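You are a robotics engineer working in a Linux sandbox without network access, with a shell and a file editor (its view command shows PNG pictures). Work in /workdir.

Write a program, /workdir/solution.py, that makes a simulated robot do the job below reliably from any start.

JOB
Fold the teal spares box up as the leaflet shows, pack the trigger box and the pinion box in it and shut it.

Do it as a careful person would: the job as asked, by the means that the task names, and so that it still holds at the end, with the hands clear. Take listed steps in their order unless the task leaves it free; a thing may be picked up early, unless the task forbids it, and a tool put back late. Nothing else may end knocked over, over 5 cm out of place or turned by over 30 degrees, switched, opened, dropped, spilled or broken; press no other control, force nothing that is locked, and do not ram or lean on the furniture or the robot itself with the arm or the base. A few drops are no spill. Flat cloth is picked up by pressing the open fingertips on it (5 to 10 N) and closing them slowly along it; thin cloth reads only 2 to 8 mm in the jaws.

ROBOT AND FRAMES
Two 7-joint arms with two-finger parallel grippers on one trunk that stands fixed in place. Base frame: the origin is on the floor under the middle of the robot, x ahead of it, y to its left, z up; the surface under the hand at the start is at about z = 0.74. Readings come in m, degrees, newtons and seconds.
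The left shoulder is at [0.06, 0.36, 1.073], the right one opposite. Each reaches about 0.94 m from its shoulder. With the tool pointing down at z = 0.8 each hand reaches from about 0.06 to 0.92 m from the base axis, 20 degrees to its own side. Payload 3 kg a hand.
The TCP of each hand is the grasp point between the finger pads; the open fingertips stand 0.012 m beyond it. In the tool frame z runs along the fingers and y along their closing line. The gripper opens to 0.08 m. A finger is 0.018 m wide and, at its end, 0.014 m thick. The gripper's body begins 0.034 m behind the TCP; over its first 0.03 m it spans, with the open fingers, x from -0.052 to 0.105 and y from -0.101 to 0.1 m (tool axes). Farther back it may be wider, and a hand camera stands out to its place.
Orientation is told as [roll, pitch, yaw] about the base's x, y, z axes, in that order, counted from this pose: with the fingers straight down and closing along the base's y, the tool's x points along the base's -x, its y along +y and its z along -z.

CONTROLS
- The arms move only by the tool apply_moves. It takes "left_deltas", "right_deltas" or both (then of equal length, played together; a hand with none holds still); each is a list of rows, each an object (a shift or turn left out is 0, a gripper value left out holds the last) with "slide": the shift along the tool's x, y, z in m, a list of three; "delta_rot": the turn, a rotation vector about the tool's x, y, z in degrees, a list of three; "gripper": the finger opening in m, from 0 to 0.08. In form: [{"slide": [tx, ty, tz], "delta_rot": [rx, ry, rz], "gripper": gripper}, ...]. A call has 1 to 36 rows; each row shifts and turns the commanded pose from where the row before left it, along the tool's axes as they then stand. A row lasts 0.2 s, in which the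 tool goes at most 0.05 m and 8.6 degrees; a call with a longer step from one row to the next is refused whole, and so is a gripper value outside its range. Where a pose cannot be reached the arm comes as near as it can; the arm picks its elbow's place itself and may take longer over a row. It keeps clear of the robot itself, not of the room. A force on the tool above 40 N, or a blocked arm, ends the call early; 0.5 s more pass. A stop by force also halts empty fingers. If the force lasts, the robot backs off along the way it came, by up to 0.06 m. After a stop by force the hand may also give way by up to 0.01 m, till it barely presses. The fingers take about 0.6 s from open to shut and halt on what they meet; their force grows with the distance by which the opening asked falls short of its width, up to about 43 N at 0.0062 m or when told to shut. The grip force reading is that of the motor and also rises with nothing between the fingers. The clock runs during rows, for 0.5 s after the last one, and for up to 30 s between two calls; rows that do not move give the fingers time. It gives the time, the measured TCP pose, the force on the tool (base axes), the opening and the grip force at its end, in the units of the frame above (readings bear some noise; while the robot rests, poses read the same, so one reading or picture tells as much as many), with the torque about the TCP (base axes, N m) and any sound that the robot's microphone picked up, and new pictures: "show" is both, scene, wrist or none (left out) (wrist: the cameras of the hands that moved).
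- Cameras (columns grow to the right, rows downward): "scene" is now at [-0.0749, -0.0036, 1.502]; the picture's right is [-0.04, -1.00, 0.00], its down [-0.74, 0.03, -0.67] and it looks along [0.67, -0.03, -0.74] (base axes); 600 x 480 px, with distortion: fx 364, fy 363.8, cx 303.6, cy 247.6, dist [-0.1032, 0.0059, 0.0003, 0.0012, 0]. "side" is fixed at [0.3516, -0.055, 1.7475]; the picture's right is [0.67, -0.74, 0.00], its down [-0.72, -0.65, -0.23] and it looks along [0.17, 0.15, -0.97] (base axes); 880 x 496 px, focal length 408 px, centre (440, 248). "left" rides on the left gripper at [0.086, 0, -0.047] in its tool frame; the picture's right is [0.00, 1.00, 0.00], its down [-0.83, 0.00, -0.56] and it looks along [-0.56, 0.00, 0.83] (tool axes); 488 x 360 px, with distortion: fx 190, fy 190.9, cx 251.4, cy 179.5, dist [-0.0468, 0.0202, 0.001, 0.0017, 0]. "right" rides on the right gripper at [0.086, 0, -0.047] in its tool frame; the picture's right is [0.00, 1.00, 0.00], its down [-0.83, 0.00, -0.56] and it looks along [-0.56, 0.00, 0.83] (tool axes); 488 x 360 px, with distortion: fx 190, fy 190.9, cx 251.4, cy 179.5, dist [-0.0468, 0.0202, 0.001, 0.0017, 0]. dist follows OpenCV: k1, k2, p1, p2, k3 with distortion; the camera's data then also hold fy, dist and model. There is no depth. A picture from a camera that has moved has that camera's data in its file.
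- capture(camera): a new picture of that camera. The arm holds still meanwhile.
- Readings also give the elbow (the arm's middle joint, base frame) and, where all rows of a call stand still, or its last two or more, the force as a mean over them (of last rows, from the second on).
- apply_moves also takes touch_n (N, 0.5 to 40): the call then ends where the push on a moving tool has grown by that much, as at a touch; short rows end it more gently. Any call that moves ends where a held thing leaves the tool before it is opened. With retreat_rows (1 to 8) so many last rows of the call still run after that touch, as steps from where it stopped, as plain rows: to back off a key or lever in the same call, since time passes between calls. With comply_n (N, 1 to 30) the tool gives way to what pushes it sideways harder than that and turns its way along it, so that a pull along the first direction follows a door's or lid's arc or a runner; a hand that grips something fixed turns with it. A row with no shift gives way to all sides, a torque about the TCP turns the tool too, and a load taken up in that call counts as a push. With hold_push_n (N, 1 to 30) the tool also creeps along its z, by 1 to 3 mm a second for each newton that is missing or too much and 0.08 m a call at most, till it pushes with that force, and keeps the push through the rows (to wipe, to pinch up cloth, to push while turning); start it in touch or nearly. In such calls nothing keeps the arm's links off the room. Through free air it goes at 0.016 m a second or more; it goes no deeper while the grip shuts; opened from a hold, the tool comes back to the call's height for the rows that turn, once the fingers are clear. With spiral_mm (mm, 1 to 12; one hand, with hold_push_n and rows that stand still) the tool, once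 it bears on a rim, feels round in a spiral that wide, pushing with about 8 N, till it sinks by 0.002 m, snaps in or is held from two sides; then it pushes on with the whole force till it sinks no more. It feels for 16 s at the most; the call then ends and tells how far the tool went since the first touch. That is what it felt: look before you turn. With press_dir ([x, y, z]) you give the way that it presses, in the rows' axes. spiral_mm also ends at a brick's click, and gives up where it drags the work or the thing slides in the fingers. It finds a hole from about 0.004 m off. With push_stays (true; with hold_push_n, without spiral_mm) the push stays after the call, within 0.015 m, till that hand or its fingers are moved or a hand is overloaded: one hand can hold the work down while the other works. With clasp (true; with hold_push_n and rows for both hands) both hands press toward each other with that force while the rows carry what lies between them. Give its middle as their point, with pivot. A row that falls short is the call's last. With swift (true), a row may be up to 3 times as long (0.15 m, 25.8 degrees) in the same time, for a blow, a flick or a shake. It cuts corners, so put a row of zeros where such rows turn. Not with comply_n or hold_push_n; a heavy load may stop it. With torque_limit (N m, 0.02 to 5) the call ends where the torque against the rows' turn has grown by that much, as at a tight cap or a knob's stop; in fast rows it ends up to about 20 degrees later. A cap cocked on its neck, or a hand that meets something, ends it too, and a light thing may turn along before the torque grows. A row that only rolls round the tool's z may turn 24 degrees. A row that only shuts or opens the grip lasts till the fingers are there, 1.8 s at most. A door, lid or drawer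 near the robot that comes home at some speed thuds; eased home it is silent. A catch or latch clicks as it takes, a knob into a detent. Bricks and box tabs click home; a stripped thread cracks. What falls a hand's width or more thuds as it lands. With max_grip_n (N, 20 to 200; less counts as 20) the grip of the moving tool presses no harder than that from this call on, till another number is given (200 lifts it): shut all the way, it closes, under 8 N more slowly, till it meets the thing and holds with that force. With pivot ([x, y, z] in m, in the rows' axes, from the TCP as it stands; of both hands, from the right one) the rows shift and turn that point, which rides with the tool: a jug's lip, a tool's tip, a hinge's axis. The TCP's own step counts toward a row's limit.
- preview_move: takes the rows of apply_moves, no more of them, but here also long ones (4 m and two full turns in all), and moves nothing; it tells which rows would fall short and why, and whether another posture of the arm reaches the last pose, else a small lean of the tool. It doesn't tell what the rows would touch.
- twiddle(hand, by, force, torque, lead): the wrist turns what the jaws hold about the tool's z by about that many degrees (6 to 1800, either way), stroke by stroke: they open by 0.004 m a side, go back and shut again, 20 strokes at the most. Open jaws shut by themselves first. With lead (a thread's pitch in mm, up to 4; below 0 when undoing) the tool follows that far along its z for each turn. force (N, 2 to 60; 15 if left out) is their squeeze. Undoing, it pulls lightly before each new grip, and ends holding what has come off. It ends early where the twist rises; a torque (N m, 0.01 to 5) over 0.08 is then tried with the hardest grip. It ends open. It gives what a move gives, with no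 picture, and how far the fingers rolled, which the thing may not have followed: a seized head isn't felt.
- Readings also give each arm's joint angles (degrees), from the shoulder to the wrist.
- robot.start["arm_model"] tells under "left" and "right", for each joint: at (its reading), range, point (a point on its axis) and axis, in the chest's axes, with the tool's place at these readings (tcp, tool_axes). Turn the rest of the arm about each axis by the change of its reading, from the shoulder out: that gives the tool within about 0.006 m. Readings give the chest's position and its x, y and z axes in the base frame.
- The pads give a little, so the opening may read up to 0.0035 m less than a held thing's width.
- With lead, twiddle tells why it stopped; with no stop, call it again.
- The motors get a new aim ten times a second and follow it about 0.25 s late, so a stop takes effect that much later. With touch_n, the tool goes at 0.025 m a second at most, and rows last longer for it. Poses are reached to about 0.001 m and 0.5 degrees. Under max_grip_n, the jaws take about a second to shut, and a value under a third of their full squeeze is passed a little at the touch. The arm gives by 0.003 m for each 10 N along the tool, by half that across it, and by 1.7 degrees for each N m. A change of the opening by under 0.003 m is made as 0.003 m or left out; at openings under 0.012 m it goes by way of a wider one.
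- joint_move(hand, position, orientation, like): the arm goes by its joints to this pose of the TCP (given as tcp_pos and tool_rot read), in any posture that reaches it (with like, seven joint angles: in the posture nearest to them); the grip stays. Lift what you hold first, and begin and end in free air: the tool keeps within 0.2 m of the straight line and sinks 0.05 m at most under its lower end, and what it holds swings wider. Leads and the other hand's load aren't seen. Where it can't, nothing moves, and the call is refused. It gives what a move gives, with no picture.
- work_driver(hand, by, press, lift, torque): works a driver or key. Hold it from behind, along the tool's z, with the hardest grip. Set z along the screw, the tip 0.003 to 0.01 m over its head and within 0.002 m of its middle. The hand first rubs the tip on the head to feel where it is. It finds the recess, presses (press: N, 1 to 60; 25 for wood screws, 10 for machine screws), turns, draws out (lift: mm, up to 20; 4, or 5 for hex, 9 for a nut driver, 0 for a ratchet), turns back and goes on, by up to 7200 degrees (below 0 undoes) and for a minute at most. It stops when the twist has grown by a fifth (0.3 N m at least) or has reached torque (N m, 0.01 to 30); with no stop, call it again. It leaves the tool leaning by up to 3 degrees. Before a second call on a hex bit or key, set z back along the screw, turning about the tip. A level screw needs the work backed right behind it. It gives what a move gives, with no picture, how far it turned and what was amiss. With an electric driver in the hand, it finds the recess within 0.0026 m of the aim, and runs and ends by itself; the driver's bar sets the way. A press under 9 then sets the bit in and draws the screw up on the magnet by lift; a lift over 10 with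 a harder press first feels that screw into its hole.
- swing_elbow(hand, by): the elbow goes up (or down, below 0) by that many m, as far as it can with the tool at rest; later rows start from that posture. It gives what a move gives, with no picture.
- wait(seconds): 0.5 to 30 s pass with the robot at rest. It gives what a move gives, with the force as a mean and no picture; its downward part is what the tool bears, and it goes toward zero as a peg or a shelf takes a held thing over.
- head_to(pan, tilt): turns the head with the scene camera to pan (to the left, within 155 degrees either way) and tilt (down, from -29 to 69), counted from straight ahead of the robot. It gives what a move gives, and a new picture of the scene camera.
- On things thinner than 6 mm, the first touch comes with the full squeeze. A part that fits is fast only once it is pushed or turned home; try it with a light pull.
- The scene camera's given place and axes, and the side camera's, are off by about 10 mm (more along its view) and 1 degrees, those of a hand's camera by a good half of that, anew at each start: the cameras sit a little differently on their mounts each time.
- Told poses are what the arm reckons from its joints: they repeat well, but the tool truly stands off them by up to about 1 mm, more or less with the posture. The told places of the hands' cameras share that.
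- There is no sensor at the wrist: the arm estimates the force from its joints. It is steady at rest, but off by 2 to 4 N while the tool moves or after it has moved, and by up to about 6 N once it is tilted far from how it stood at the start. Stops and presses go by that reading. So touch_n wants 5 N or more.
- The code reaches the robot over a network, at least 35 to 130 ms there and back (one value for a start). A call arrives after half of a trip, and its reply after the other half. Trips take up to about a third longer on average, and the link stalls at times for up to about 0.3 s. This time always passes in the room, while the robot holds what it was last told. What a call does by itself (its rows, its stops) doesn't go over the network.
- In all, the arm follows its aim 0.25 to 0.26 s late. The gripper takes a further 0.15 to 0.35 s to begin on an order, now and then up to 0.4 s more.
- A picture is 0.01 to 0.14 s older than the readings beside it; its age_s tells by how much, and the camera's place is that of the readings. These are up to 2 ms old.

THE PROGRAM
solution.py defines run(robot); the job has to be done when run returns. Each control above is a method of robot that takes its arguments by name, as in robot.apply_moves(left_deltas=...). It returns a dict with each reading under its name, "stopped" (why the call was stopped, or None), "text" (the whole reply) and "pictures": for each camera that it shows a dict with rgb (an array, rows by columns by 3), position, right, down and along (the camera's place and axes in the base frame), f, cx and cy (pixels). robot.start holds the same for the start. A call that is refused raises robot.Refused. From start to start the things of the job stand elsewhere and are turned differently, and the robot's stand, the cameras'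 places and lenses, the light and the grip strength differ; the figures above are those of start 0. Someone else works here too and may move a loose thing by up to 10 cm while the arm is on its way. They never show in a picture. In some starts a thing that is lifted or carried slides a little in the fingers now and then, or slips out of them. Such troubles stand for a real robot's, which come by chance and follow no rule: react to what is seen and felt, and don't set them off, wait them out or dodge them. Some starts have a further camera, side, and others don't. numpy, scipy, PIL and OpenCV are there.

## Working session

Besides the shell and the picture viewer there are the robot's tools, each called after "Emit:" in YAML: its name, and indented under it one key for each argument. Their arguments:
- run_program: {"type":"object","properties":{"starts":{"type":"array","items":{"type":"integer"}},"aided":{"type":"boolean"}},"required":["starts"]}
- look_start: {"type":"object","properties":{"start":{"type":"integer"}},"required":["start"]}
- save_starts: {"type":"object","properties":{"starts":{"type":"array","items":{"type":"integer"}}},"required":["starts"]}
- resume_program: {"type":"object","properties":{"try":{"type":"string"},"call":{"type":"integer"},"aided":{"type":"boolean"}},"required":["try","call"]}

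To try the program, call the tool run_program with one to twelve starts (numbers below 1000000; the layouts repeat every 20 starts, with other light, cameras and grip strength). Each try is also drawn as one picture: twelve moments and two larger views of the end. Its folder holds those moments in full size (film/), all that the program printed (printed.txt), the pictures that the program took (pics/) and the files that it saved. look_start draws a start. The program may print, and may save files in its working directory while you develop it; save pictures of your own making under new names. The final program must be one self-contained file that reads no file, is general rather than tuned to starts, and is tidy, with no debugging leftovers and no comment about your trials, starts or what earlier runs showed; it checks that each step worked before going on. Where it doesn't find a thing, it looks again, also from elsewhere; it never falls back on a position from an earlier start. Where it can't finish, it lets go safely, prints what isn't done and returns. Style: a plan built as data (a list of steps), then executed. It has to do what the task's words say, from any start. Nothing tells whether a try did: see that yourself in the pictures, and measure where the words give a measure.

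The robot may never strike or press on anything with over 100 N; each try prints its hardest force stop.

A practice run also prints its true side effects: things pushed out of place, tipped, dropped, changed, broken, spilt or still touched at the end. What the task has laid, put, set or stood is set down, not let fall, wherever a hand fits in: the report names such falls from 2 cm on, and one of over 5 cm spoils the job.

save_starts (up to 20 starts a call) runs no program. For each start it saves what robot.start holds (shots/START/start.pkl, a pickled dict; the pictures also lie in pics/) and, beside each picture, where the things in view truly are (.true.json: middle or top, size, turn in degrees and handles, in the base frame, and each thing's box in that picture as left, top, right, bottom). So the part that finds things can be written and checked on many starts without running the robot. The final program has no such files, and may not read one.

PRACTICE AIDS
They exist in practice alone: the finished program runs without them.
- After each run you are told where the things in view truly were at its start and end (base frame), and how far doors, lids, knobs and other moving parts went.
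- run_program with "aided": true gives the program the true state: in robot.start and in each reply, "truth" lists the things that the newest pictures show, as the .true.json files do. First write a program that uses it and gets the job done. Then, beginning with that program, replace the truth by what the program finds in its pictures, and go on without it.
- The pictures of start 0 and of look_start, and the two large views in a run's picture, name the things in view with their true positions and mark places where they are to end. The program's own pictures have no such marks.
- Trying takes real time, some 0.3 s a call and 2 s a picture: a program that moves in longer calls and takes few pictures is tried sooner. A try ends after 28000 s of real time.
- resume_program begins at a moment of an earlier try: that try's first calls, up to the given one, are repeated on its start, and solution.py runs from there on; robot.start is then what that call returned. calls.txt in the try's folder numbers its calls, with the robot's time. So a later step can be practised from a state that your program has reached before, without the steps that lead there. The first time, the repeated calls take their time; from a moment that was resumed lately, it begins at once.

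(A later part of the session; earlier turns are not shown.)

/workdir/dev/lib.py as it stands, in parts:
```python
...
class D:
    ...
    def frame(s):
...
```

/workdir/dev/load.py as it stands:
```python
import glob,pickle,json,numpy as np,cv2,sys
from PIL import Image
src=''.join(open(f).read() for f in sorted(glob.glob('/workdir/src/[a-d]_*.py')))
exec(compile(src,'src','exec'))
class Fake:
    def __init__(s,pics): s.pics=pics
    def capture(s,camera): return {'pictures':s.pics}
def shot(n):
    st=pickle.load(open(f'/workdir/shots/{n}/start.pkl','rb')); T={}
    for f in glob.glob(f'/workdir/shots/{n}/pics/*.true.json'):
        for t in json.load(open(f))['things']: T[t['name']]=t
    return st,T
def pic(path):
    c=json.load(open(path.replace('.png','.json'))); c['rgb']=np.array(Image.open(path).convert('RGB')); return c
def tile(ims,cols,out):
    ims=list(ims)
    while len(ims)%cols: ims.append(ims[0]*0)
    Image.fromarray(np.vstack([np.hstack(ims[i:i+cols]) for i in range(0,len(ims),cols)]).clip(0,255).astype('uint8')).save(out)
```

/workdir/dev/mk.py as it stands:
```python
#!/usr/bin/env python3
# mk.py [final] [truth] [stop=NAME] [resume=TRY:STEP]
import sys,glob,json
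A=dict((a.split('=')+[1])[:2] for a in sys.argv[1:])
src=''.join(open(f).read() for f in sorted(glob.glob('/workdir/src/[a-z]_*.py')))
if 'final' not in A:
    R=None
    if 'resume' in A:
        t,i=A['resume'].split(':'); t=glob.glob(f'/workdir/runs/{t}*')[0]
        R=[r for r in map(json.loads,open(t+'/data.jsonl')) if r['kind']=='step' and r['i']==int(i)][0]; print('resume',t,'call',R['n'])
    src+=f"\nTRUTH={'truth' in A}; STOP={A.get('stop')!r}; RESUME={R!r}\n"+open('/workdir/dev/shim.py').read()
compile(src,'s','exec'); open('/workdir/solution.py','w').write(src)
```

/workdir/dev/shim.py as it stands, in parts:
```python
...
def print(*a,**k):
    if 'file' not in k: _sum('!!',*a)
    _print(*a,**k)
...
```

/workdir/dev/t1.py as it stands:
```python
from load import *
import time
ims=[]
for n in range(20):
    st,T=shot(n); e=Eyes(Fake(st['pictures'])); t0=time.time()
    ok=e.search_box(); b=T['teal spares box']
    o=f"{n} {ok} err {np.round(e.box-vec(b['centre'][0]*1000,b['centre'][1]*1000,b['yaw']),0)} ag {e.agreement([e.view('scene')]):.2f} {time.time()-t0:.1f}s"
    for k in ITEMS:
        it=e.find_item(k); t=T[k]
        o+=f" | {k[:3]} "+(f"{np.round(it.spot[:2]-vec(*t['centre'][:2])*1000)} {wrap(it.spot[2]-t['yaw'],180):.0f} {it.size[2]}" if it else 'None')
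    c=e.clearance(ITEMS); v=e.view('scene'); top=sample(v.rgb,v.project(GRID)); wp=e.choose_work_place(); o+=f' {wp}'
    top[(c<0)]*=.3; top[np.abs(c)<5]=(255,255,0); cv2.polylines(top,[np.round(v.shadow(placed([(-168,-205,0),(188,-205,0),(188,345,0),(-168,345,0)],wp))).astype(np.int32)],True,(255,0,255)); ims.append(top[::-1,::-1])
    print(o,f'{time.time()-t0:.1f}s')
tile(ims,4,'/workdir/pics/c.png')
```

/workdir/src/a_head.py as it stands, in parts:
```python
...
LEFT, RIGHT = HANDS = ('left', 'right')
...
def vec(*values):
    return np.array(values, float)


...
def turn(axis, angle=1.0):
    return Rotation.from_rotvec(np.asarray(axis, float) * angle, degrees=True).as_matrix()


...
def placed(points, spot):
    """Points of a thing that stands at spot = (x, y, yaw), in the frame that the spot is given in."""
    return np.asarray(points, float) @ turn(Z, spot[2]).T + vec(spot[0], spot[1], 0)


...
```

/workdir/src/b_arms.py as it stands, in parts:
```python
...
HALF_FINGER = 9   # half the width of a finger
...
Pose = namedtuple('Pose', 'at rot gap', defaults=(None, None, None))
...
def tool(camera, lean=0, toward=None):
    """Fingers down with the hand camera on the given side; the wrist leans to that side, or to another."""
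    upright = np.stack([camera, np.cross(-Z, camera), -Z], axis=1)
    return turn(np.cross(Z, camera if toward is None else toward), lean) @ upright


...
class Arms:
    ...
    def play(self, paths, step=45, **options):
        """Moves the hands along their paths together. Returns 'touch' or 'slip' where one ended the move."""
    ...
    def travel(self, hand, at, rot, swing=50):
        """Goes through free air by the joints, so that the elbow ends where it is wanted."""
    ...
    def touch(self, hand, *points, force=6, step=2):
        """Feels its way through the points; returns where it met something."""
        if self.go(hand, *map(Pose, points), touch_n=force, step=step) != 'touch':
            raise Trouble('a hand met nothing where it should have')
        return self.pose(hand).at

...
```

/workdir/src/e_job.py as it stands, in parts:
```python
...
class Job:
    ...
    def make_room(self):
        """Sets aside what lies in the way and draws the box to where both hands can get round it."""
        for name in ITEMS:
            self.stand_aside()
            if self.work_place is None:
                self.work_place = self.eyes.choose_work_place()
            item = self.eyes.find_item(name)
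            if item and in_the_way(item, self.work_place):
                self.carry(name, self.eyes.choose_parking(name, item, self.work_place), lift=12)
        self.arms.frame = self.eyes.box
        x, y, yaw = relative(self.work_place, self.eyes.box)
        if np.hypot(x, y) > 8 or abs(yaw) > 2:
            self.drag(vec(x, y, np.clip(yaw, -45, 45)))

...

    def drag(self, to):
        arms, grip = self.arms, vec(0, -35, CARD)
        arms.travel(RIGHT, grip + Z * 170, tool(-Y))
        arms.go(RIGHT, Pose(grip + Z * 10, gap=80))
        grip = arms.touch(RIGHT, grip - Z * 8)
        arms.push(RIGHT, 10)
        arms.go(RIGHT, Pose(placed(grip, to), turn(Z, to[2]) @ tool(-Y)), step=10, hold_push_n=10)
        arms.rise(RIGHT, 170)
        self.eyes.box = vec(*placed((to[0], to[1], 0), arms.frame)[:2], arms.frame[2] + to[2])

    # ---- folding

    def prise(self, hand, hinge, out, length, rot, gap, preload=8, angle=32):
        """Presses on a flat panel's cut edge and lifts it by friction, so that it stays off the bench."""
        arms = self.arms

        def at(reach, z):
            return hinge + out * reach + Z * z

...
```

```bash
cd /workdir && ls runs/062_start8 runs/062_start8/film; sed -n 50,56p runs/062_start8/calls.txt | cut -c1-400; grep -v '"kind": "item"' runs/062_start8/data.jsonl | python3 -c "
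import sys,json
for l in sys.stdin:
    r=json.loads(l)
    print(r['kind'], r.get('box'), r.get('wp'), r.get('tbox'))
"; sed -n 30,50p runs/062_start8/log.txt | cut -c1-200; grep -n "dragg\|drag\|hold_push" dev/e*.py dev/lib*.py dev/fold.py | head -30
```

```text
runs/062_start8:
calls.txt
data.jsonl
film
film.png
log.txt
pics
printed.txt
solution.py
sum.txt

runs/062_start8/film:
00_0s.png
01_16s.png
02_39s.png
03_43s.png
04_44s.png
05_66s.png
06_88s.png
07_91s.png
08_110s.png
09_113s.png
10_132s.png
11_142s.png
50 71.7 s apply_moves
51 73.8 s apply_moves
52 75.0 s apply_moves
53 76.1 s apply_moves
54 77.0 s apply_moves
55 78.0 s apply_moves
56 79.6 s apply_moves
step None None None
step [416.3231045686365, 73.23577233156475, -10.559895013421182] None None
step [416.3231045686365, 73.23577233156475, -10.559895013421182] None None
cal [416.3231045686365, 73.23577233156475, -10.559895013421182] None [447.2245334384058, 72.49869227450769, -11.0]
step [446.6011818800592, 72.64099795276607, -10.921880129687493] None None
follow [446.6011818800592, 72.64099795276607, -10.921880129687493] None [449.0, 74.0, -11.0]
follow [449.0, 74.0, -11.0] None [451.0, 75.0, -10.0]
follow [451.0, 75.0, -10.0] None [452.0, 75.66666666666667, -10.0]
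[38] carry:1092 r(-0 -0 55) F(-1 -1 2) g67  b(-293 -39 32) t0  
[39] carry:1093 r(-0 0 7) F(-1 -1 3) g67  b(-293 -39 32) t0  
[40] carry:1095 r(-0 -0 7) F(-1 -0 3) g44  b(-293 -39 32) t0  
[41] carry:1098 r(0 -0 19) F(-1 -1 0) g44  b(-293 -39 32) t0  
[42] carry:1100 r(0 -0 19) F(-1 1 -0) g44  b(-139 363 -24) t0  
[43] carry:1101 r(0 -0 19) F(-1 1 -0) g44  b(-139 363 -24) t0  
[44] carry:1104 r(0 0 7) F(-1 -1 2) g44  b(-139 363 -24) t0  TOUCH
[45] carry:1105 r(0 0 7) F(-1 -1 2) g53  b(-139 363 -24) t0  
[46] carry:1106 r(-1 -1 149) F(-1 1 -1) g53  b(-139 363 -24) t0  
[47] stand_aside:706 l(451 430 279) F(-1 -1 0) g80 r(421 -430 280) F(1 0 1) g80  b(447 72 -11) t0  
  item pinion box scene ('(2.4 -0.8 0.5)', (50, 40, 32)) (533 -199 -24)
[49] T drag:776 r(0 -35 173) F(0 -1 1) g80  b(1 -0 -0) t0  
[50] drag:777 r(-1 -35 13) F(-1 0 2) g80  b(1 -0 -0) t0  
[51] drag:778 r(-1 -35 3) F(-0 0 3) g80  b(0 0 -0) t0  TOUCH
[52] drag:779 r(-0 -34 3) F(-1 1 9) g80  b(1 0 -0) t0  
[53] drag:780 r(10 -32 3) F(-2 -0 1) g80  b(2 2 0) t0  STOP stopped in row 3 (right hand): the force on the tool passed its limit at 40 N (the readings are from after the stop); the commanded pose is 
## !! make room: stopped in row 3 (right hand): the force on the tool passed its limit at 40 N (the readings are from after the stop); the commanded pose is now the measured one
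[54] let_go:1126 l(-64 352 280) F(-2 -1 0) g80  b(2 2 0) t0  
[55] let_go:1126 r(10 -31 3) F(-2 0 0) g80  b(2 2 0) t0  
[56] let_go:1127 r(9 -31 170) F(-0 0 1) g80  b(2 2 0) t0  
[57] stand_aside:706 l(450 430 280) F(-1 -0 -0) g80 r(421 -430 280) F(-1 1 0) g80  b(449 74 -11) t0  
dev/e1.py:9:    d.go('left',(None,None),(None,None),(None,None),hold_push_n=25,push_stays=True,tag='hold')
dev/e11.py:9:            d.go('right',*[(None,None)]*8,hold_push_n=f,tag=f'push {f}'); snd()
dev/e2.py:8:    d.go('left',(None,None),(None,None),(None,None),hold_push_n=25,push_stays=True,tag='hold')
dev/e2.py:15:    d.go('right',(None,None),(None,None),(None,None),hold_push_n=8,press_dir=pd,push_stays=True,tag='push')
dev/e2.py:19:        d.go('right',(p+V(0,0,3),None),step=1,hold_push_n=8,press_dir=pd,push_stays=True,tag='lift')
dev/lib.py:63:        if s.s['stopped'] or 'out of reach' in s.s['text'] or 'hold_push_n' in kw or 'comply_n' in kw:
dev/lib.py:103:        s.go(h,(None,None),(None,None),(None,None),hold_push_n=f,press_dir=s.dirv(h,V(*pd)/np.linalg.norm(pd)),push_stays=True,tag='hold')
dev/lib1.py:54:        if s.s['stopped'] or 'out of reach' in s.s['text'] or 'hold_push_n' in kw or 'comply_n' in kw:
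dev/lib1.py:88:        s.go(h,(None,None),(None,None),(None,None),hold_push_n=f,press_dir=s.dirv(h,V(*pd)/np.linalg.norm(pd)),push_stays=True,tag='hold')
dev/fold.py:125:        d.go(h,*[(None,None)]*8,hold_push_n=f,press_dir=d.dirv(h,(0,-1,0)),tag=f'push {f}'); d.log([l for l in d.s['text'].split('\n') if 'oun' in l or 'lick' in l],d.s[h+'_gripper_force'])
```

View /workdir/runs/062_start8/film/06_88s.png

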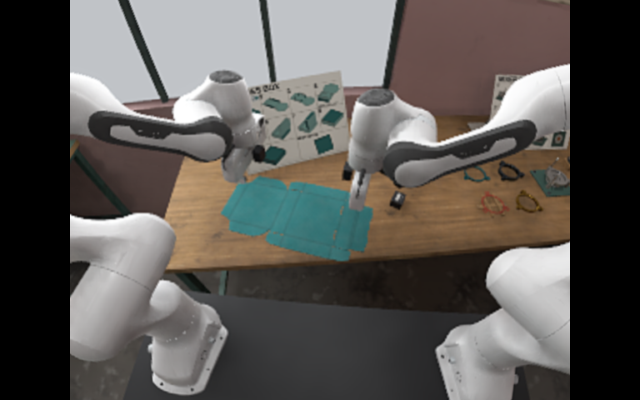

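```bash
cd /workdir && python3 - <<'E'
import json
for s in (2,8,17):
    for l in open(f'runs/062_start{s}/data.jsonl'):
        r=json.loads(l)
        if r['kind'] in('cal',): print(s,r['tbox'])
E
python3 dev/t1.py 2>&1 | tail -25
```

```text
2 [487.0436978914529, 169.99837630776943, 27.93063953391147]
8 [447.2245334384058, 72.49869227450769, -11.0]
17 [575.0121436072002, 183.35726631559598, 32.715864641284334]
0 True err [-3. 19. -0.] ag 0.88 1.9s | tri [5. 5.] -0 28 | pin [1. 6.] -5 32 [552.  90.   9.] 3.6s
1 True err [-13.   1.   0.] ag 0.91 1.0s | tri [-4. -7.] -2 28 | pin [-5. -6.] 0 32 [560.  80.   9.] 2.1s
2 True err [-10.   8.  -0.] ag 0.91 0.9s | tri [-14.  10.] 0 28 | pin [-10.  10.] 0 32 [508.  80.   9.] 2.4s
3 True err [3. 4. 1.] ag 0.92 1.1s | tri [10.  5.] 1 28 | pin [12.  3.] 5 32 [512.  80.   9.] 2.3s
4 True err [ -7. -36.   1.] ag 0.81 1.5s | tri [  2. -36.] -2 28 | pin [  0. -36.] -0 32 [492.  80.  14.] 3.1s
5 True err [-3. 16.  1.] ag 0.92 0.7s | tri [ 3. 16.] 1 28 | pin [ 2. 17.] -9 32 [508.  80.   8.] 2.0s
6 True err [26. -6. -1.] ag 0.87 0.9s | tri [ 28. -18.] 1 28 | pin [ 31. -17.] 3 32 [488.  80.  10.] 2.3s
7 True err [-3. 25.  1.] ag 0.93 1.6s | tri [ 3. 26.] -1 28 | pin [ 1. 22.] 0 32 [496.  80.  14.] 4.8s
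8 True err [-31.   4.   0.] ag 0.53 1.4s | tri [-42.   9.] 3 28 | pin [-34.  12.] 10 32 [472.  70.  18.] 3.6s
9 True err [-20.  19.  -0.] ag 0.90 1.5s | tri [-24.  23.] 1 28 | pin [-21.  22.] 6 32 [476.  80.  11.] 3.1s
10 True err [26. -4. -0.] ag 0.93 1.3s | tri [30. -8.] -1 28 | pin [29. -9.] -2 32 [500.  80.  11.] 2.7s
11 True err [13. 23.  0.] ag 0.92 1.4s | tri [15. 20.] 2 28 | pin [18. 22.] 9 32 [524.  80.   9.] 3.1s
12 True err [-4.  7.  1.] ag 0.93 0.7s | tri [-1.  7.] -1 28 | pin [-3.  8.] 7 32 [504.  80.   9.] 2.8s
13 True err [ 6. 17. -0.] ag 0.91 1.1s | tri [5. 9.] -3 28 | pin [10.  8.] -5 32 [508.  80.   8.] 2.6s
14 True err [ 6. 16.  0.] ag 0.94 1.6s | tri [ 8. 12.] 3 28 | pin [ 9. 12.] -2 32 [508.  80.   8.] 3.0s
15 True err [-8. 15.  0.] ag 0.91 0.8s | tri [-10.  20.] 1 28 | pin [-7. 18.] 2 32 [464.  80.   8.] 2.2s
16 True err [-9.  3.  1.] ag 0.90 1.0s | tri [-13.   7.] 2 28 | pin [-10.   5.] -2 32 [516.  80.   8.] 2.4s
17 True err [-14.  17.  -0.] ag 0.90 1.5s | tri [-15.  10.] 1 28 | pin [-14.   9.] 3 32 [600.  90.   8.] 3.6s
18 True err [  5. -14.   0.] ag 0.44 0.8s | tri [ 1. -4.] 1 28 | pin [ 6. -3.] -3 32 [508.  80.   8.] 4.0s
19 True err [31.  7. -0.] ag 0.89 1.1s | tri [34. -4.] 3 28 | pin [35. -2.] -1 32 [532.  80.   8.] 1.9s
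```

```bash
cd /workdir
python3 - <<'E'
import re
p='src/e_job.py'; s=open(p).read()
a=s.index("    def drag(self, to):"); b=s.index("    # ---- folding")
s=s[:a]+'''    def slide_blank(self, to):
        """Leads the flat blank over the bench between the fingertips of both hands, which stand at its ends."""
        arms, ends, floors = self.arms, {LEFT: (Y, 316), RIGHT: (-Y, 177.5)}, {}

        def at_end(hand, clear, z, share=0):
            out, length = ends[hand]
            spot = to * share
            return Pose(placed(out * (length + HALF_FINGER + clear) + Z * z, spot), turn(Z, spot[2]) @ tool(out), 80)

        for hand in HANDS:
            arms.travel(hand, *at_end(hand, 12, 170)[:2])
        arms.play({hand: [at_end(hand, 12, 8)] for hand in HANDS})
        for hand in HANDS:
            floors[hand] = arms.touch(hand, at_end(hand, 12, -5).at, force=5, step=1)[2] + 0.6
        arms.play({hand: [at_end(hand, 12, floors[hand]), at_end(hand, -2, floors[hand])] for hand in HANDS}, step=4)
        shares = np.linspace(0, 1, 2 + int((np.hypot(*to[:2]) + 6 * abs(to[2])) / 12))
        arms.play({hand: [at_end(hand, -2, floors[hand], share) for share in shares] for hand in HANDS})
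        self.eyes.box = vec(*placed((to[0], to[1], 0), arms.frame)[:2], arms.frame[2] + to[2])
        arms.play({hand: [at_end(hand, 8, floors[hand], 1), at_end(hand, 8, 170, 1)] for hand in HANDS})

'''+s[b:]
s=s.replace("self.drag(vec(x, y, np.clip(yaw, -45, 45)))","self.slide_blank(vec(x, y, np.clip(yaw, -45, 45)))")
open(p,'w').write(s)
E
python3 dev/mk.py; grep -n "fold_far\|prise\|hold" runs/061_start14/log.txt | head -24 | cut -c1-220
```

```text
40:[48] T fold_far:837 l(60 200 200) F(-2 1 2) g80 b(-0 0 -0) t0  
41:[49] T fold_far:838 r(-60 -150 200) F(-1 -0 1) g80 b(-0 0 -0) t0  
42:[50] fold_far:839 l(155 -0 151) F(-2 0 1) g80 r(-60 -0 150) F(-0 1 -1) g80 b(-0 0 -0) t0  
43:[51] fold_far:840 r(-36 0 60) F(-1 1 1) g80 b(-0 0 -0) t0  
44:[52] fold_far:841 r(-36 0 16) F(-0 2 1) g80 b(-0 0 -0) t0  
45:[53] fold_far:841 r(-35 -1 6) F(-1 2 2) g80 b(-0 0 -0) t0  TOUCH
46:[54] fold_far:841 r(-35 -1 6) F(1 -4 28) g80 b(-0 0 -0) t0  
47:[55] prise:791 l(150 -0 6) F(-2 0 1) g80 b(-0 0 -0) t0  
48:[56] prise:792 l(150 -0 0) F(-2 1 2) g80 b(-0 0 -0) t0  TOUCH
49:[57] prise:793 l(145 1 2) F(-0 -1 1) g80 b(-0 0 -0) t0 FS1 TOUCH
50:[58] prise:797 l(144 1 1) F(-1 -0 1) g80 b(-3 1 -0) t0  STOP stopped in row 4 (right hand): the force on the tool passed its limit at 40 N (the readings are from after the stop); the commanded pose is now the me
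60:[69] T fold_far:837 l(59 200 200) F(-3 -1 -0) g80 b(0 0 -0) t0  
61:[70] T fold_far:838 r(-60 -150 200) F(-1 3 1) g80 b(0 0 -0) t0  
62:[71] fold_far:839 l(155 1 150) F(-2 0 1) g80 r(-61 0 151) F(-2 1 -1) g80 b(0 0 -0) t0  
63:[72] fold_far:840 r(-36 0 60) F(-2 1 -1) g80 b(0 0 -0) t0  
64:[73] fold_far:841 r(-35 0 16) F(-1 1 2) g80 b(0 0 -0) t0  
65:[74] fold_far:841 r(-35 -0 6) F(-1 1 2) g80 b(0 0 -0) t0  TOUCH
66:[75] fold_far:841 r(-35 -0 6) F(3 -5 29) g80 b(0 0 -0) t0  
67:[76] prise:791 l(150 1 7) F(-2 0 2) g80 b(-0 0 -0) t0  
68:[77] prise:792 l(150 0 0) F(-2 0 -0) g80 b(-0 0 -0) t0  TOUCH
69:[78] prise:793 l(145 1 2) F(-0 -1 1) g80 b(-0 0 -0) t0 FS1 TOUCH
70:[79] prise:797 l(136 1 26) F(10 1 4) g80 b(-2 2 -0) t0 FS33 
71:[80] prise:798 l(151 0 24) F(-2 -1 1) g80 b(-2 2 -0) t0 FS11 
74:[84] fold_far:843 r(-37 -0 97) F(0 2 -0) g80 b(-2 1 -0) t0 FS86 FFE-13 FBE-13 
```

Emit:
run_program:
  starts: [2,8,17]
  aided: true

```text
start 2: the program ran to its end; ended at 139 s after 108 calls; force stops 0; side effects: none; picture: runs/063_start2/film.png
truly, at the start (base frame, m): teal spares box middle [0.487, 0.17, 0.741], turned 28.0 degrees; trigger box middle [0.577, -0.062, 0.754], turned -75.0 degrees; teal spares box inside top [0.486, 0.171, 0.743], turned 28.0 degrees; pinion box middle [0.424, -0.129, 0.756], turned -20.0 degrees; teal spares box back wall middle [0.438, 0.262, 0.741], turned to -0.0 degrees (shut 90.0, open 0.0); teal spares box right side middle [0.588, 0.223, 0.741], turned to 0.0 degrees (shut 90.0, open 0.0); teal spares box left side middle [0.386, 0.116, 0.741], turned to 0.0 degrees (shut 90.0, open 0.0); teal spares box front wall middle [0.536, 0.078, 0.741], turned to -0.0 degrees (shut 90.0, open 0.0); teal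 spares box right back ear middle [0.539, 0.315, 0.741], turned to 0.0 degrees (shut 90.0, open 0.0); teal spares box left back ear middle [0.338, 0.208, 0.741], turned to 0.0 degrees (shut 90.0, open 0.0); teal spares box wall top middle [0.548, 0.055, 0.741], turned to -0.0 degrees (shut 90.0, open 0.0); teal spares box right front ear middle [0.638, 0.129, 0.741], turned to -0.0 degrees (shut 90.0, open 0.0); teal spares box lid middle [0.392, 0.349, 0.741], turned to 0.0 degrees (shut 90.0, open 0.0); teal spares box left front ear middle [0.436, 0.022, 0.741], turned to -0.0 degrees (shut 90.0, open 0.0); teal spares box inner wall middle [0.56, 0.032, 0.741], turned to 0.0 degrees (shut 90.0, open 0.0); teal spares box right lid wing middle [0.482, 0.401, 0.741], turned to 0.0 degrees (shut 90.0, open 0.0)
truly, at the end (base frame, m): teal spares box middle [0.487, 0.17, 0.741], turned 28.0 degrees; trigger box middle [0.592, -0.187, 0.754], turned -172.0 degrees; teal spares box inside top [0.486, 0.171, 0.743], turned 28.0 degrees; pinion box middle [0.424, -0.21, 0.756], turned 8.0 degrees; teal spares box right lid wing middle [0.482, 0.401, 0.742], turned to -0.0 degrees (shut 90.0, open 0.0); teal spares box lid middle [0.392, 0.349, 0.742], turned to -0.0 degrees (shut 90.0, open 0.0); teal spares box lid flap middle [0.347, 0.433, 0.741], turned to 0.0 degrees (shut 90.0, open 0.0); teal spares box right back ear middle [0.539, 0.315, 0.742], turned to 0.0 degrees (shut 90.0, open 0.0); red gasket middle [0.556, -0.541, 0.751], turned -81.0 degrees; teal spares box back wall middle [0.438, 0.262, 0.742], turned to 0.0 degrees (shut 90.0, open 0.0); teal spares box left lid wing middle [0.298, 0.303, 0.742], turned to 0.0 degrees (shut 90.0, open 0.0);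 teal spares box right side middle [0.588, 0.223, 0.742], turned to 0.0 degrees (shut 90.0, open 0.0); teal spares box left back ear middle [0.338, 0.208, 0.742], turned to 0.0 degrees (shut 90.0, open 0.0); teal spacer ring middle [0.709, -0.518, 0.744], turned -87.0 degrees; brass ring gear middle [0.579, -0.686, 0.745], turned -91.0 degrees; teal spares box left side middle [0.386, 0.116, 0.742], turned to 0.0 degrees (shut 90.0, open 0.0)
truly, parts that move: teal spares box back wall turns from 90 (shut) to 0 (open) degrees: -0 at the start, -0 to -0 on the way, 0 at the end; teal spares box right side turns from 90 (shut) to 0 (open) degrees: 0 at the start, 0 to 0 on the way, 0 at the end; teal spares box left side turns from 90 (shut) to 0 (open) degrees: 0 at the start, 0 to 0 on the way, 0 at the end; teal spares box front wall turns from 90 (shut) to 0 (open) degrees: -0 at the start, -0 to -0 on the way, 0 at the end; teal spares box right back ear turns from 90 (shut) to 0 (open) degrees: 0 at the start, 0 to 0 on the way, 0 at the end; teal spares box left back ear turns from 90 (shut) to 0 (open) degrees: 0 at the start, 0 to 0 on the way, 0 at the end; teal spares box wall top turns from 90 (shut) to 0 (open) degrees: -0 at the start, -0 to -0 on the way, -0 at the end; teal spares box right front ear turns from 90 (shut) to 0 (open) degrees: -0 at the start, -0 to -0 on the way, 0 at the end
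make room: it found no way there; nothing moved
make room: it found no way there; nothing moved
make room: it found no way there; nothing moved
Could not make room: it found no way there; nothing moved
Not done: make room, fold the far side, fold the near side, fold the front ears, fold the back ears, raise the front wall, roll the inner wall over, seat its tabs, raise the back wall, lay the lid back, fold the far wing, fold the near wing, fold the flap, stand the lid up, pack the trigger box, pack the pinion box, shut the lid, press the lid level

start 8: the program ran to its end; ended at 417 s after 251 calls; force stops 2, the hardest at 41 N; side effects: none; picture: runs/063_start8/film.png
truly, at the start (base frame, m): teal spares box middle [0.447, 0.072, 0.741], turned -11.0 degrees; trigger box middle [0.687, -0.098, 0.754], turned -43.0 degrees; teal spares box inside top [0.448, 0.074, 0.743], turned -11.0 degrees; pinion box middle [0.533, -0.199, 0.756], turned -24.0 degrees; box leaflet middle [0.792, 0.195, 0.873], turned -66.0 degrees; teal spares box right lid wing middle [0.589, 0.255, 0.741], turned to 0.0 degrees (shut 90.0, open 0.0); teal spares box lid middle [0.486, 0.272, 0.741], turned to 0.0 degrees (shut 90.0, open 0.0); teal spares box right back ear middle [0.579, 0.152, 0.741], turned to 0.0 degrees (shut 90.0, open 0.0); teal spares box lid flap middle [0.504, 0.365, 0.741], turned to 0.0 degrees (shut 90.0, open 0.0); teal spares box right front ear middle [0.539, -0.054, 0.741], turned to -0.0 degrees (shut 90.0, open 0.0); teal spares box inner wall middle [0.417, -0.08, 0.741], turned to 0.0 degrees (shut 90.0, open 0.0); teal spares box back wall middle [0.467, 0.175, 0.741], turned to -0.0 degrees (shut 90.0, open 0.0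); teal spares box wall top middle [0.422, -0.055, 0.741], turned to -0.0 degrees (shut 90.0, open 0.0); teal spares box front wall middle [0.427, -0.03, 0.741], turned to -0.0 degrees (shut 90.0, open 0.0); teal spares box left lid wing middle [0.384, 0.295, 0.741], turned to 0.0 degrees (shut 90.0, open 0.0); teal spares box right side middle [0.559, 0.051, 0.741], turned to 0.0 degrees (shut 90.0, open 0.0)
truly, at the end (base frame, m): teal spares box middle [0.489, 0.079, 0.742], turned 14.0 degrees; trigger box middle [0.662, -0.251, 0.754], turned 13.0 degrees; teal spares box inside top [0.488, 0.081, 0.743], turned 14.0 degrees; pinion box middle [0.533, -0.199, 0.756], turned -24.0 degrees; teal spares box lid flap middle [0.417, 0.368, 0.741], turned to -0.0 degrees (shut 90.0, open 0.0); red gasket middle [0.556, -0.541, 0.751], turned -81.0 degrees; teal spares box lid middle [0.44, 0.277, 0.741], turned to 0.1 degrees (shut 90.0, open 0.0); teal spares box right lid wing middle [0.54, 0.305, 0.742], turned to 0.1 degrees (shut 90.0, open 0.0); teal spares box left lid wing middle [0.338, 0.254, 0.742], turned to 0.1 degrees (shut 90.0, open 0.0); teal spares box right back ear middle [0.535, 0.176, 0.765], turned to 81.0 degrees (shut 90.0, open 0.0); teal spares box back wall middle [0.464, 0.181, 0.742], turned to -0.1 degrees (shut 90.0, open 0.0); teal spares box left back ear middle [0.404, 0.141, 0.765], turned to 84.8 degrees (shut 90.0, open 0.0); teal spacer ring middle [0.71, -0.517, 0.744], turned -87.0 degrees; brass ring gear middle [0.579, -0.686, 0.745], turned -91.0 degrees; teal spares box right side middle [0.579, 0.102, 0.764], turned to 86.7 degrees (shut 90.0, open 0.0)
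truly, parts that move: teal spares box right lid wing turns from 90 (shut) to 0 (open) degrees: 0 at the start, 0 to 0.1 on the way, 0.1 at the end; teal spares box lid turns from 90 (shut) to 0 (open) degrees: 0 at the start, -0.2 to 0.5 on the way, 0.1 at the end; teal spares box right back ear turns from 90 (shut) to 0 (open) degrees: 0 at the start, -30.2 to 140.3 on the way, 81 at the end; teal spares box lid flap turns from 90 (shut) to 0 (open) degrees: 0 at the start, 0 to 0 on the way, -0 at the end; teal spares box right front ear turns from 90 (shut) to 0 (open) degrees: -0 at the start, -30.2 to 141.4 on the way, 82.6 at the end; teal spares box inner wall turns from 90 (shut) to 0 (open) degrees: 0 at the start, 0 to 108.4 on the way, 54 at the end; teal spares box back wall turns from 90 (shut) to 0 (open) degrees: -0 at the start, -0.2 to 0.2 on the way, -0.1 at the end; teal spares box wall top turns from 90 (shut) to 0 (open) degrees: -0 at the start, -0 to 97.5 on the way, 56.5 at the end
roll the inner wall over: stopped in row 2 (right hand): the force on the tool passed its limit at 41 N (the readings are from after the stop); the commanded pose is now the measured one
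roll the inner wall over: stopped in row 2 (right hand): the force on the tool passed its limit at 41 N (the readings are from after the stop); the commanded pose is now the measured one
Could not roll the inner wall over: stopped in row 2 (right hand): the force on the tool passed its limit at 41 N (the readings are from after the stop); the commanded pose is now the measured one
Not done: roll the inner wall over, seat its tabs, raise the back wall, lay the lid back, fold the far wing, fold the near wing, fold the flap, stand the lid up, pack the trigger box, pack the pinion box, shut the lid, press the lid level

start 17: the program ran to its end; ended at 368 s after 218 calls; force stops 0; side effects: none; picture: runs/063_start17/film.png
truly, at the start (base frame, m): teal spares box middle [0.575, 0.183, 0.741], turned 33.0 degrees; trigger box middle [0.709, -0.16, 0.754], turned 6.0 degrees; teal spares box inside top [0.574, 0.185, 0.743], turned 33.0 degrees; pinion box middle [0.591, -0.108, 0.756], turned -32.0 degrees; teal spares box back wall middle [0.518, 0.271, 0.741], turned to -0.0 degrees (shut 90.0, open 0.0); teal spares box lid middle [0.465, 0.354, 0.741], turned to -0.0 degrees (shut 90.0, open 0.0); teal spares box right lid wing middle [0.551, 0.413, 0.741], turned to 0.0 degrees (shut 90.0, open 0.0); teal spares box right back ear middle [0.614, 0.332, 0.741], turned to 0.0 degrees (shut 90.0, open 0.0); teal spares box left lid wing middle [0.375, 0.3, 0.741], turned to 0.0 degrees (shut 90.0, open 0.0); teal spares box left back ear middle [0.423, 0.208, 0.741], turned to 0.0 degrees (shut 90.0, open 0.0); teal spares box lid flap middle [0.413, 0.433, 0.741], turned to 0.0 degrees (shut 90.0, open 0.0); teal spares box right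 side middle [0.671, 0.245, 0.741], turned to 0.0 degrees (shut 90.0, open 0.0); teal spares box left side middle [0.479, 0.121, 0.741], turned to 0.0 degrees (shut 90.0, open 0.0); red gasket middle [0.706, -0.491, 0.751], turned -81.0 degrees; teal spares box front wall middle [0.631, 0.095, 0.741], turned to -0.0 degrees (shut 90.0, open 0.0); teal spares box left front ear middle [0.537, 0.032, 0.741], turned to -0.0 degrees (shut 90.0, open 0.0)
truly, at the end (base frame, m): teal spares box middle [0.552, -0.1, 0.768], turned 99.0 degrees; trigger box middle [0.709, -0.16, 0.754], turned 6.0 degrees; teal spares box inside top [0.55, -0.1, 0.769], turned 99.0 degrees; pinion box middle [0.606, -0.19, 0.756], turned 8.0 degrees; teal spares box left side middle [0.559, -0.192, 0.79], turned to 87.6 degrees (shut 90.0, open 0.0); teal spares box left back ear middle [0.479, -0.179, 0.764], turned to 84.5 degrees (shut 90.0, open 0.0); teal spares box left lid wing middle [0.378, -0.232, 0.694], turned to 0.1 degrees (shut 90.0, open 0.0); red gasket middle [0.706, -0.491, 0.751], turned -81.0 degrees; teal spares box left front ear middle [0.629, -0.152, 0.817], turned to 85.6 degrees (shut 90.0, open 0.0); teal spares box inner wall middle [0.617, -0.089, 0.847], turned to 69.6 degrees (shut 90.0, open 0.0); teal spares box back wall middle [0.455, -0.115, 0.733], turned to -1.9 degrees (shut 90.0, open 0.0)
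truly, parts that move: teal spares box back wall turns from 90 (shut) to 0 (open) degrees: -0 at the start, -1.9 to 0.4 on the way, -1.9 at the end; teal spares box lid turns from 90 (shut) to 0 (open) degrees: -0 at the start, -0.3 to 0.5 on the way, -0.3 at the end; teal spares box right lid wing turns from 90 (shut) to 0 (open) degrees: 0 at the start, 0 to 0 on the way, 0 at the end; teal spares box right back ear turns from 90 (shut) to 0 (open) degrees: 0 at the start, -27.1 to 140 on the way, 81.2 at the end; teal spares box left lid wing turns from 90 (shut) to 0 (open) degrees: 0 at the start, 0 to 0.1 on the way, 0.1 at the end; teal spares box left back ear turns from 90 (shut) to 0 (open) degrees: 0 at the start, -36 to 146.3 on the way, 84.5 at the end; teal spares box lid flap turns from 90 (shut) to 0 (open) degrees: 0 at the start, -0.1 to 0 on the way, -0 at the end; teal spares box right side turns from 90 (shut) to 0 (open) degrees: 0 at the start, 0 to 145.8 on the way, 88.1 at the end
Could not roll the inner wall over: the spares box is not to be seen
Not done: roll the inner wall over, seat its tabs, raise the back wall, lay the lid back, fold the far wing, fold the near wing, fold the flap, stand the lid up, pack the trigger box, pack the pinion box, shut the lid, press the lid level
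```

```bash
cd /workdir && for s in 8 17; do echo == $s; cut -c1-200 runs/063_start$s/sum.txt; grep -n "slide_blank" runs/063_start$s/log.txt | cut -c1-200 | tail -4;  awk '/roll the inner/{f=1} f' runs/063_start$s/log.txt | cut -c1-230 | head -30; done; grep -n "slide_blank" runs/063_start2/log.txt | head -3 | cut -c1-200
```

```text
== 8
0 @0 find the blank
1 @3 feel the height of the bench
2 @7 calibrate the cameras
cal True err (-0.8 -0.4 -0.0) bench 740.3 (0.92 0.95 0.92 0.92 0.93 0.96 0.96 0.93 0.92)
3 @26 make room
  look True 0.91 err (-0.5 0.4 -0.1)
4 @63 fold the far side
  look True 0.86 err (-0.4 0.3 0.2) FS88/87 FFE0/-14 FBE0/-14
5 @86 fold the near side
  look True 0.80 err (-0.7 0.4 0.3) NS87/88 FFE0/-14 NFE0/-20 FBE0/-14 NBE0/-20
6 @109 fold the front ears
  look True 0.87 err (-0.5 0.6 0.3) FFE81/82 NFE82/84 FBE0/-14 NBE0/-20
7 @131 fold the back ears
  look True 0.90 err (-0.7 0.5 0.4) FBE81/81 NBE84/85
8 @153 raise the front wall
  look True 0.89 err (0.1 0.9 0.5) FW51/50
9 @177 roll the inner wall over
  look True 0.88 err (0.6 0.6 0.4) FFE75/85 NFE73/86 NBE81/85 FW52/52 WT80/56 IW100/61
!! roll the inner wall over: stopped in row 2 (right hand): the force on the tool passed its limit at 41 N (the readings are from after the stop); the commanded pose is now the measured one
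  look True 0.87 err (0.3 0.4 0.0) FFE65/82 NFE65/84 FW41/41 WT80/56 IW100/54
!! roll the inner wall over: stopped in row 2 (right hand): the force on the tool passed its limit at 41 N (the readings are from after the stop); the commanded pose is now the measured one
  look True 0.87 err (0.3 0.4 0.2) FFE57/83 NFE64/85 FW42/41 WT80/56 IW100/54
!! Could not roll the inner wall over: stopped in row 2 (right hand): the force on the tool passed its limit at 41 N (the readings are from after the stop); the commanded pose is now the measured one
!! Not done: roll the inner wall over, seat its tabs, raise the back wall, lay the lid back, fold the far wing, fold the near wing, fold the flap, stand the lid up, pack the trigger box, pack the pini
45:[53] slide_blank:787 r(-0 -198 -0) F(0 1 3) g80  b(1 -0 0) t0  TOUCH
46:[54] slide_blank:788 l(-0 326 0) F(-1 8 1) g80 r(-0 -187 0) F(-0 -10 3) g80  b(2 1 0) t0  
47:[55] slide_blank:790 l(-92 313 -0) F(-0 7 -2) g80 r(116 -157 0) F(-0 -8 3) g80  b(41 16 24) t0  
48:[56] slide_blank:792 l(-96 319 170) F(0 -1 0) g80 r(118 -163 170) F(-0 0 0) g80  b(40 16 24) t0  
## 9 @177 roll the inner wall over
[178] roll_inner_wall:941 l(-1 60 100) F(-1 0 -0) g80  b(0 -1 -0) t0 FS82 NS87 FFE82 NFE85 FBE81 NBE85 FW50 WT4 IW12 
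[179] roll_inner_wall:942 l(-0 60 13) F(-1 0 0) g80  b(0 -1 -0) t0 FS82 NS87 FFE82 NFE85 FBE81 NBE85 FW50 WT4 IW12 
[180] roll_inner_wall:942 l(0 60 3) F(-1 -1 1) g80  b(0 -1 -0) t0 FS82 NS87 FFE82 NFE85 FBE81 NBE85 FW50 WT4 IW12 TOUCH
[181] roll_inner_wall:942 l(0 60 2) F(-4 6 28) g80  b(0 -1 -0) t0 FS82 NS87 FFE82 NFE85 FBE81 NBE85 FW50 WT4 IW12 
[182] roll_inner_wall:943 l(1 60 2) F(-2 5 28) g80 r(-0 -179 60) F(-0 -0 -0) g40  b(0 -1 -0) t0 FS82 NS87 FFE82 NFE85 FBE81 NBE85 FW50 WT4 IW12 
[183] roll_inner_wall:944 l(1 60 2) F(-2 5 28) g80 r(-1 -106 73) F(-1 -2 0) g40  b(0 -1 -0) t0 FS82 NS86 FFE89 NFE89 FBE81 NBE85 FW88 WT5 IW14 
[184] roll_inner_wall:945 l(1 60 2) F(-1 5 28) g80 r(-0 -86 66) F(-0 -6 0) g39  b(0 -2 -0) t0 FS82 NS86 FFE92 NFE96 FBE81 NBE85 FW91 WT16 IW27 
[185] roll_inner_wall:946 l(1 60 2) F(-1 5 28) g80 r(0 -70 52) F(-0 -5 4) g48  b(0 -2 -0) t0 FS82 NS86 FFE96 NFE103 FBE81 NBE85 FW91 WT43 IW28 
[186] roll_inner_wall:947 l(1 60 2) F(-1 5 28) g80 r(1 -62 44) F(-1 -4 4) g51  b(0 -2 -0) t0 FS83 NS86 FFE98 NFE102 FBE81 NBE85 FW91 WT57 IW27 
[187] roll_inner_wall:949 l(-1 109 52) F(-0 -2 -1) g80  b(0 -1 -0) t0 FS84 NS86 FFE98 NFE95 FBE81 NBE85 FW91 WT58 IW26 
[188] roll_inner_wall:951 r(0 -61 34) F(-1 -2 5) g48  b(-1 -1 -0) t0 FS87 NS87 FFE96 NFE96 FBE81 NBE85 FW91 WT71 IW32 
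[189] roll_inner_wall:951 r(0 -63 26) F(-0 -0 3) g44  b(-1 -2 -0) t0 FS89 NS89 FFE92 NFE91 FBE81 NBE85 FW90 WT90 IW28 
[190] roll_inner_wall:951 r(1 -66 21) F(-1 0 6) g37  b(-1 -1 -0) t0 FS90 NS90 FFE90 NFE90 FBE81 NBE85 FW88 WT97 IW36 
[191] roll_inner_wall:951 r(0 -70 15) F(-1 1 6) g30  b(-1 -0 -0) t0 FS90 NS90 FFE90 NFE90 FBE81 NBE85 FW88 WT98 IW50 
[192] roll_inner_wall:952 l(-0 108 13) F(-1 0 1) g80  b(-1 -2 -0) t0 FS90 NS90 FFE90 NFE90 FBE81 NBE85 FW88 WT97 IW50 
[193] roll_inner_wall:952 l(-1 107 3) F(-2 -0 2) g80  b(-1 -2 -0) t0 FS90 NS90 FFE90 NFE90 FBE81 NBE85 FW88 WT97 IW50 TOUCH
[194] roll_inner_wall:952 l(-1 107 2) F(-4 6 28) g80  b(-1 -2 -0) t0 FS90 NS90 FFE90 NFE90 FBE81 NBE85 FW88 WT97 IW50 
[195] roll_inner_wall:955 l(-1 107 2) F(-4 6 28) g80 r(-0 -73 15) F(-2 2 2) g26  b(-1 -2 -0) t0 FS90 NS90 FFE90 NFE90 FBE81 NBE85 FW89 WT97 IW56 STOP stopped in row 4 (right hand): the held thing left the tool; the commanded pose 
[196] roll_inner_wall:955 l(-1 107 2) F(-4 7 31) g80 r(0 -73 15) F(-4 -1 2) g26  b(-1 -2 -0) t0 FS90 NS90 FFE90 NFE90 FBE81 NBE85 FW89 WT97 IW56 
[197] roll_inner_wall:955 l(-0 107 2) F(-5 4 30) g80 r(-0 -75 16) F(-2 4 2) g21  b(-1 -2 -0) t0 FS90 NS90 FFE90 NFE90 FBE81 NBE85 FW89 WT93 IW66 
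[198] roll_inner_wall:958 l(-0 104 3) F(-3 -2 28) g80 r(-0 -79 16) F(-1 13 0) g19  b(-1 -5 -0) t0 FS90 NS90 FFE90 NFE90 FBE81 NBE85 FW88 WT87 IW76 
[199] roll_inner_wall:958 l(-0 102 2) F(-1 -10 28) g80 r(-1 -85 17) F(-1 22 3) g10  b(-2 -7 -1) t0 FS90 NS90 FFE90 NFE90 FBE81 NBE85 FW90 WT70 IW108 
[200] roll_inner_wall:960 l(-1 107 48) F(-1 -1 -2) g80  b(1 -18 -0) t0 FS90 NS90 FFE90 NFE90 FBE81 NBE85 FW90 WT70 IW108 
[201] roll_inner_wall:960 l(-1 107 60) F(-1 -2 0) g80  b(1 -18 -0) t0 FS90 NS90 FFE90 NFE90 FBE81 NBE85 FW90 WT70 IW108 
[202] roll_inner_wall:961 r(2 -96 18) F(-1 1 1) g40  b(1 -21 -0) t0 FS90 NS90 FFE89 NFE89 FBE81 NBE85 FW86 WT69 IW80 
[203] roll_inner_wall:962 r(1 -95 147) F(-1 0 2) g40  b(-1 -17 -0) t0 FS90 NS89 FFE85 NFE86 FBE81 NBE85 FW52 WT56 IW61 
[204] roll_inner_wall:962 r(1 -95 151) F(-0 0 1) g40  b(-1 -17 -0) t0 FS90 NS89 FFE85 NFE86 FBE81 NBE85 FW52 WT56 IW61 
[205] roll_inner_wall:963 l(1 179 151) F(-1 -4 -2) g80  b(-1 -17 -0) t0 FS87 NS89 FFE85 NFE86 FBE81 NBE85 FW52 WT56 IW61 
[206] T inspect:744 r(0 -130 170) F(-1 2 -0) g40  b(-1 -17 -1) t0 FS87 NS89 FFE85 NFE86 FBE81 NBE85 FW52 WT56 IW61 
== 17
0 @0 find the blank
1 @3 feel the height of the bench
2 @7 calibrate the cameras
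cal True err (-0.5 -1.3 0.0) bench 741.1 (0.95 0.94 0.96 0.96 0.90 0.95 0.95 0.94 0.92)
3 @26 make room
  look True 0.92 err (0.6 -1.6 0.4)
4 @63 fold the far side
  look True 0.88 err (1.4 -1.7 0.1) FS89/86 FFE0/-12 FBE0/-12
5 @86 fold the near side
  look True 0.78 err (0.4 -2.0 -0.2) NS86/88 FFE0/-12 NFE0/-17 FBE0/-12 NBE0/-17
6 @109 fold the front ears
  look True 0.88 err (0.3 -1.9 -0.4) FFE83/82 NFE81/80 FBE0/-12 NBE0/-17
7 @131 fold the back ears
  look True 0.91 err (0.1 -2.0 -0.3) FBE80/82 NBE84/86
8 @153 raise the front wall
  look True 0.88 err (0.6 -2.0 -0.1) FW53/50 WT3/7
9 @177 roll the inner wall over
  look False 0.00 err (-69.8 62.2 89.2) FS79/88 NS82/88 FFE84/88 NFE82/88 FW118/72 WT80/35 IW100/86
!! Could not roll the inner wall over: the spares box is not to be seen
!! Not done: roll the inner wall over, seat its tabs, raise the back wall, lay the lid back, fold the far wing, fold the near wing, fold the flap, stand the lid up, pack the trigger box, pack the pini
45:[53] slide_blank:787 r(-1 -198 -0) F(-0 0 1) g80  b(0 1 -0) t0  TOUCH
46:[54] slide_blank:788 l(1 325 1) F(-1 7 2) g80 r(1 -188 0) F(0 -7 3) g80  b(1 0 0) t0  
47:[55] slide_blank:790 l(117 199 -0) F(2 6 1) g80 r(-91 -270 0) F(-3 -4 2) g80  b(-16 -98 -24) t0  
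48:[56] slide_blank:792 l(120 205 170) F(0 2 0) g80 r(-94 -277 169) F(-0 1 1) g80  b(-16 -98 -23) t0  
## 9 @177 roll the inner wall over
[178] roll_inner_wall:941 l(0 60 100) F(-0 2 -0) g80  b(-1 2 -0) t0 FS81 NS83 FFE82 NFE82 FBE82 NBE86 FW50 WT7 IW9 
[179] roll_inner_wall:942 l(-1 60 14) F(1 3 1) g80  b(-1 2 -0) t0 FS81 NS83 FFE82 NFE82 FBE82 NBE86 FW50 WT7 IW9 
[180] roll_inner_wall:942 l(-0 60 3) F(0 3 1) g80  b(-1 2 -0) t0 FS81 NS83 FFE82 NFE82 FBE82 NBE86 FW50 WT7 IW9 TOUCH
[181] roll_inner_wall:942 l(0 60 2) F(-7 10 28) g80  b(-1 2 -0) t0 FS81 NS83 FFE82 NFE82 FBE82 NBE86 FW50 WT7 IW9 
[182] roll_inner_wall:943 l(1 60 2) F(-5 8 28) g80 r(1 -177 60) F(-0 0 0) g40  b(-1 2 -0) t0 FS81 NS83 FFE82 NFE82 FBE82 NBE86 FW50 WT7 IW9 
[183] roll_inner_wall:944 l(1 59 2) F(-5 7 27) g80 r(0 -105 72) F(0 -2 1) g40  b(-1 2 -0) t0 FS81 NS82 FFE89 NFE89 FBE82 NBE86 FW86 WT9 IW11 
[184] roll_inner_wall:945 l(1 59 2) F(-5 8 27) g80 r(1 -85 66) F(-2 -4 2) g39  b(-1 2 -0) t0 FS81 NS82 FFE102 NFE105 FBE82 NBE86 FW92 WT19 IW19 
[185] roll_inner_wall:946 l(1 59 2) F(-5 8 27) g80 r(1 -69 52) F(0 -4 4) g48  b(-0 2 -0) t0 FS80 NS82 FFE109 NFE114 FBE82 NBE86 FW93 WT43 IW23 
[186] roll_inner_wall:947 l(1 59 2) F(-4 7 27) g80 r(2 -63 45) F(2 -4 7) g50  b(-0 2 -0) t0 FS81 NS82 FFE109 NFE114 FBE82 NBE86 FW93 WT53 IW25 
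[187] roll_inner_wall:949 l(-1 109 51) F(-1 -1 -0) g80  b(-0 3 -0) t0 FS82 NS82 FFE108 NFE108 FBE82 NBE86 FW93 WT56 IW24 
[188] roll_inner_wall:951 r(2 -60 39) F(-2 -5 15) g48  b(-0 4 -0) t0 FS84 NS84 FFE105 NFE105 FBE82 NBE85 FW92 WT53 IW44 
[189] roll_inner_wall:951 r(1 -61 26) F(-1 0 4) g45  b(-1 4 -0) t0 FS86 NS86 FFE93 NFE93 FBE82 NBE85 FW90 WT58 IW66 
[190] roll_inner_wall:951 r(0 -64 20) F(0 1 4) g38  b(-1 2 -0) t0 FS86 NS86 FFE91 NFE91 FBE82 NBE85 FW88 WT60 IW77 
[191] roll_inner_wall:951 r(1 -69 14) F(-0 2 5) g30  b(-0 -0 -0) t0 FS87 NS87 FFE89 NFE89 FBE81 NBE85 FW88 WT62 IW88 
[192] roll_inner_wall:952 l(-1 107 13) F(-1 1 1) g80  b(-0 -0 -0) t0 FS87 NS87 FFE89 NFE89 FBE81 NBE85 FW88 WT62 IW89 
[193] roll_inner_wall:952 l(0 109 3) F(-1 0 2) g80  b(-1 -1 -0) t0 FS87 NS87 FFE89 NFE89 FBE81 NBE85 FW88 WT61 IW89 TOUCH
[194] roll_inner_wall:952 l(0 108 2) F(-5 6 28) g80  b(-1 -1 -0) t0 FS87 NS87 FFE89 NFE89 FBE81 NBE85 FW88 WT61 IW89 
[195] roll_inner_wall:955 l(0 108 2) F(-5 6 31) g80 r(1 -72 15) F(-3 -1 1) g24  b(-1 -1 -0) t0 FS87 NS87 FFE90 NFE90 FBE81 NBE85 FW88 WT60 IW97 
[196] roll_inner_wall:955 l(1 108 2) F(-5 6 30) g80 r(1 -79 14) F(-5 -7 1) g9  b(-0 -1 -0) t0 FS88 NS88 FFE90 NFE90 FBE81 NBE85 FW90 WT61 IW118 
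[197] roll_inner_wall:958 l(1 104 3) F(-1 -3 28) g80 r(0 -83 14) F(1 15 1) g9  b(-1 -5 -1) t0 FS88 NS88 FFE90 NFE90 FBE81 NBE85 FW90 WT61 IW119 
[198] roll_inner_wall:958 l(0 99 2) F(0 -10 28) g80 r(-0 -88 14) F(-1 23 0) g9  b(-2 -10 -1) t0 FS88 NS88 FFE90 NFE90 FBE81 NBE85 FW90 WT61 IW119 
[199] roll_inner_wall:960 l(-1 107 47) F(-1 2 0) g80  b(1 -22 -0) t0 FS88 NS88 FFE90 NFE90 FBE81 NBE85 FW90 WT61 IW119 
[200] roll_inner_wall:960 l(-0 107 60) F(-0 -1 -1) g80  b(1 -22 -0) t0 FS88 NS88 FFE90 NFE90 FBE81 NBE85 FW90 WT61 IW119 
[201] roll_inner_wall:961 r(3 -100 15) F(0 0 1) g40  b(1 -33 -0) t0 FS88 NS88 FFE89 NFE89 FBE81 NBE85 FW82 WT41 IW90 
[202] roll_inner_wall:962 r(2 -100 149) F(-0 1 -1) g43  b(0 -44 -0) t19 FS88 NS88 FFE88 NFE88 FBE81 NBE85 FW73 WT35 IW86 BW-2 
[203] roll_inner_wall:963 l(0 179 150) F(-0 0 0) g80  b(1 -44 -0) t19 FS88 NS88 FFE88 NFE88 FBE81 NBE85 FW72 WT35 IW86 BW-2 
[204] T inspect:744 r(1 -130 170) F(-1 -0 2) g43  b(-57 -130 -90) t18 FS88 NS88 FFE88 NFE88 FBE81 NBE85 FW72 WT35 IW86 BW-1 
[205] T inspect:745 l(0 201 169) F(1 1 -1) g80  b(-57 -130 -90) t18 FS88 NS88 FFE88 NFE88 FBE81 NBE85 FW72 WT35 IW86 BW-1 
##   look False 0.00 err (-69.8 62.2 89.2) FS79/88 NS82/88 FFE84/88 NFE82/88 FW118/72 WT80/35 IW100/86
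55:[64] T slide_blank:784 l(90 248 280) F(-2 -0 0) g80  b(1 1 -0) t0  
70:[80] T slide_blank:784 l(90 248 280) F(-1 2 0) g80  b(1 1 -0) t0  
84:[95] T slide_blank:784 l(90 249 280) F(-0 2 0) g80  b(1 2 -0) t0  
```

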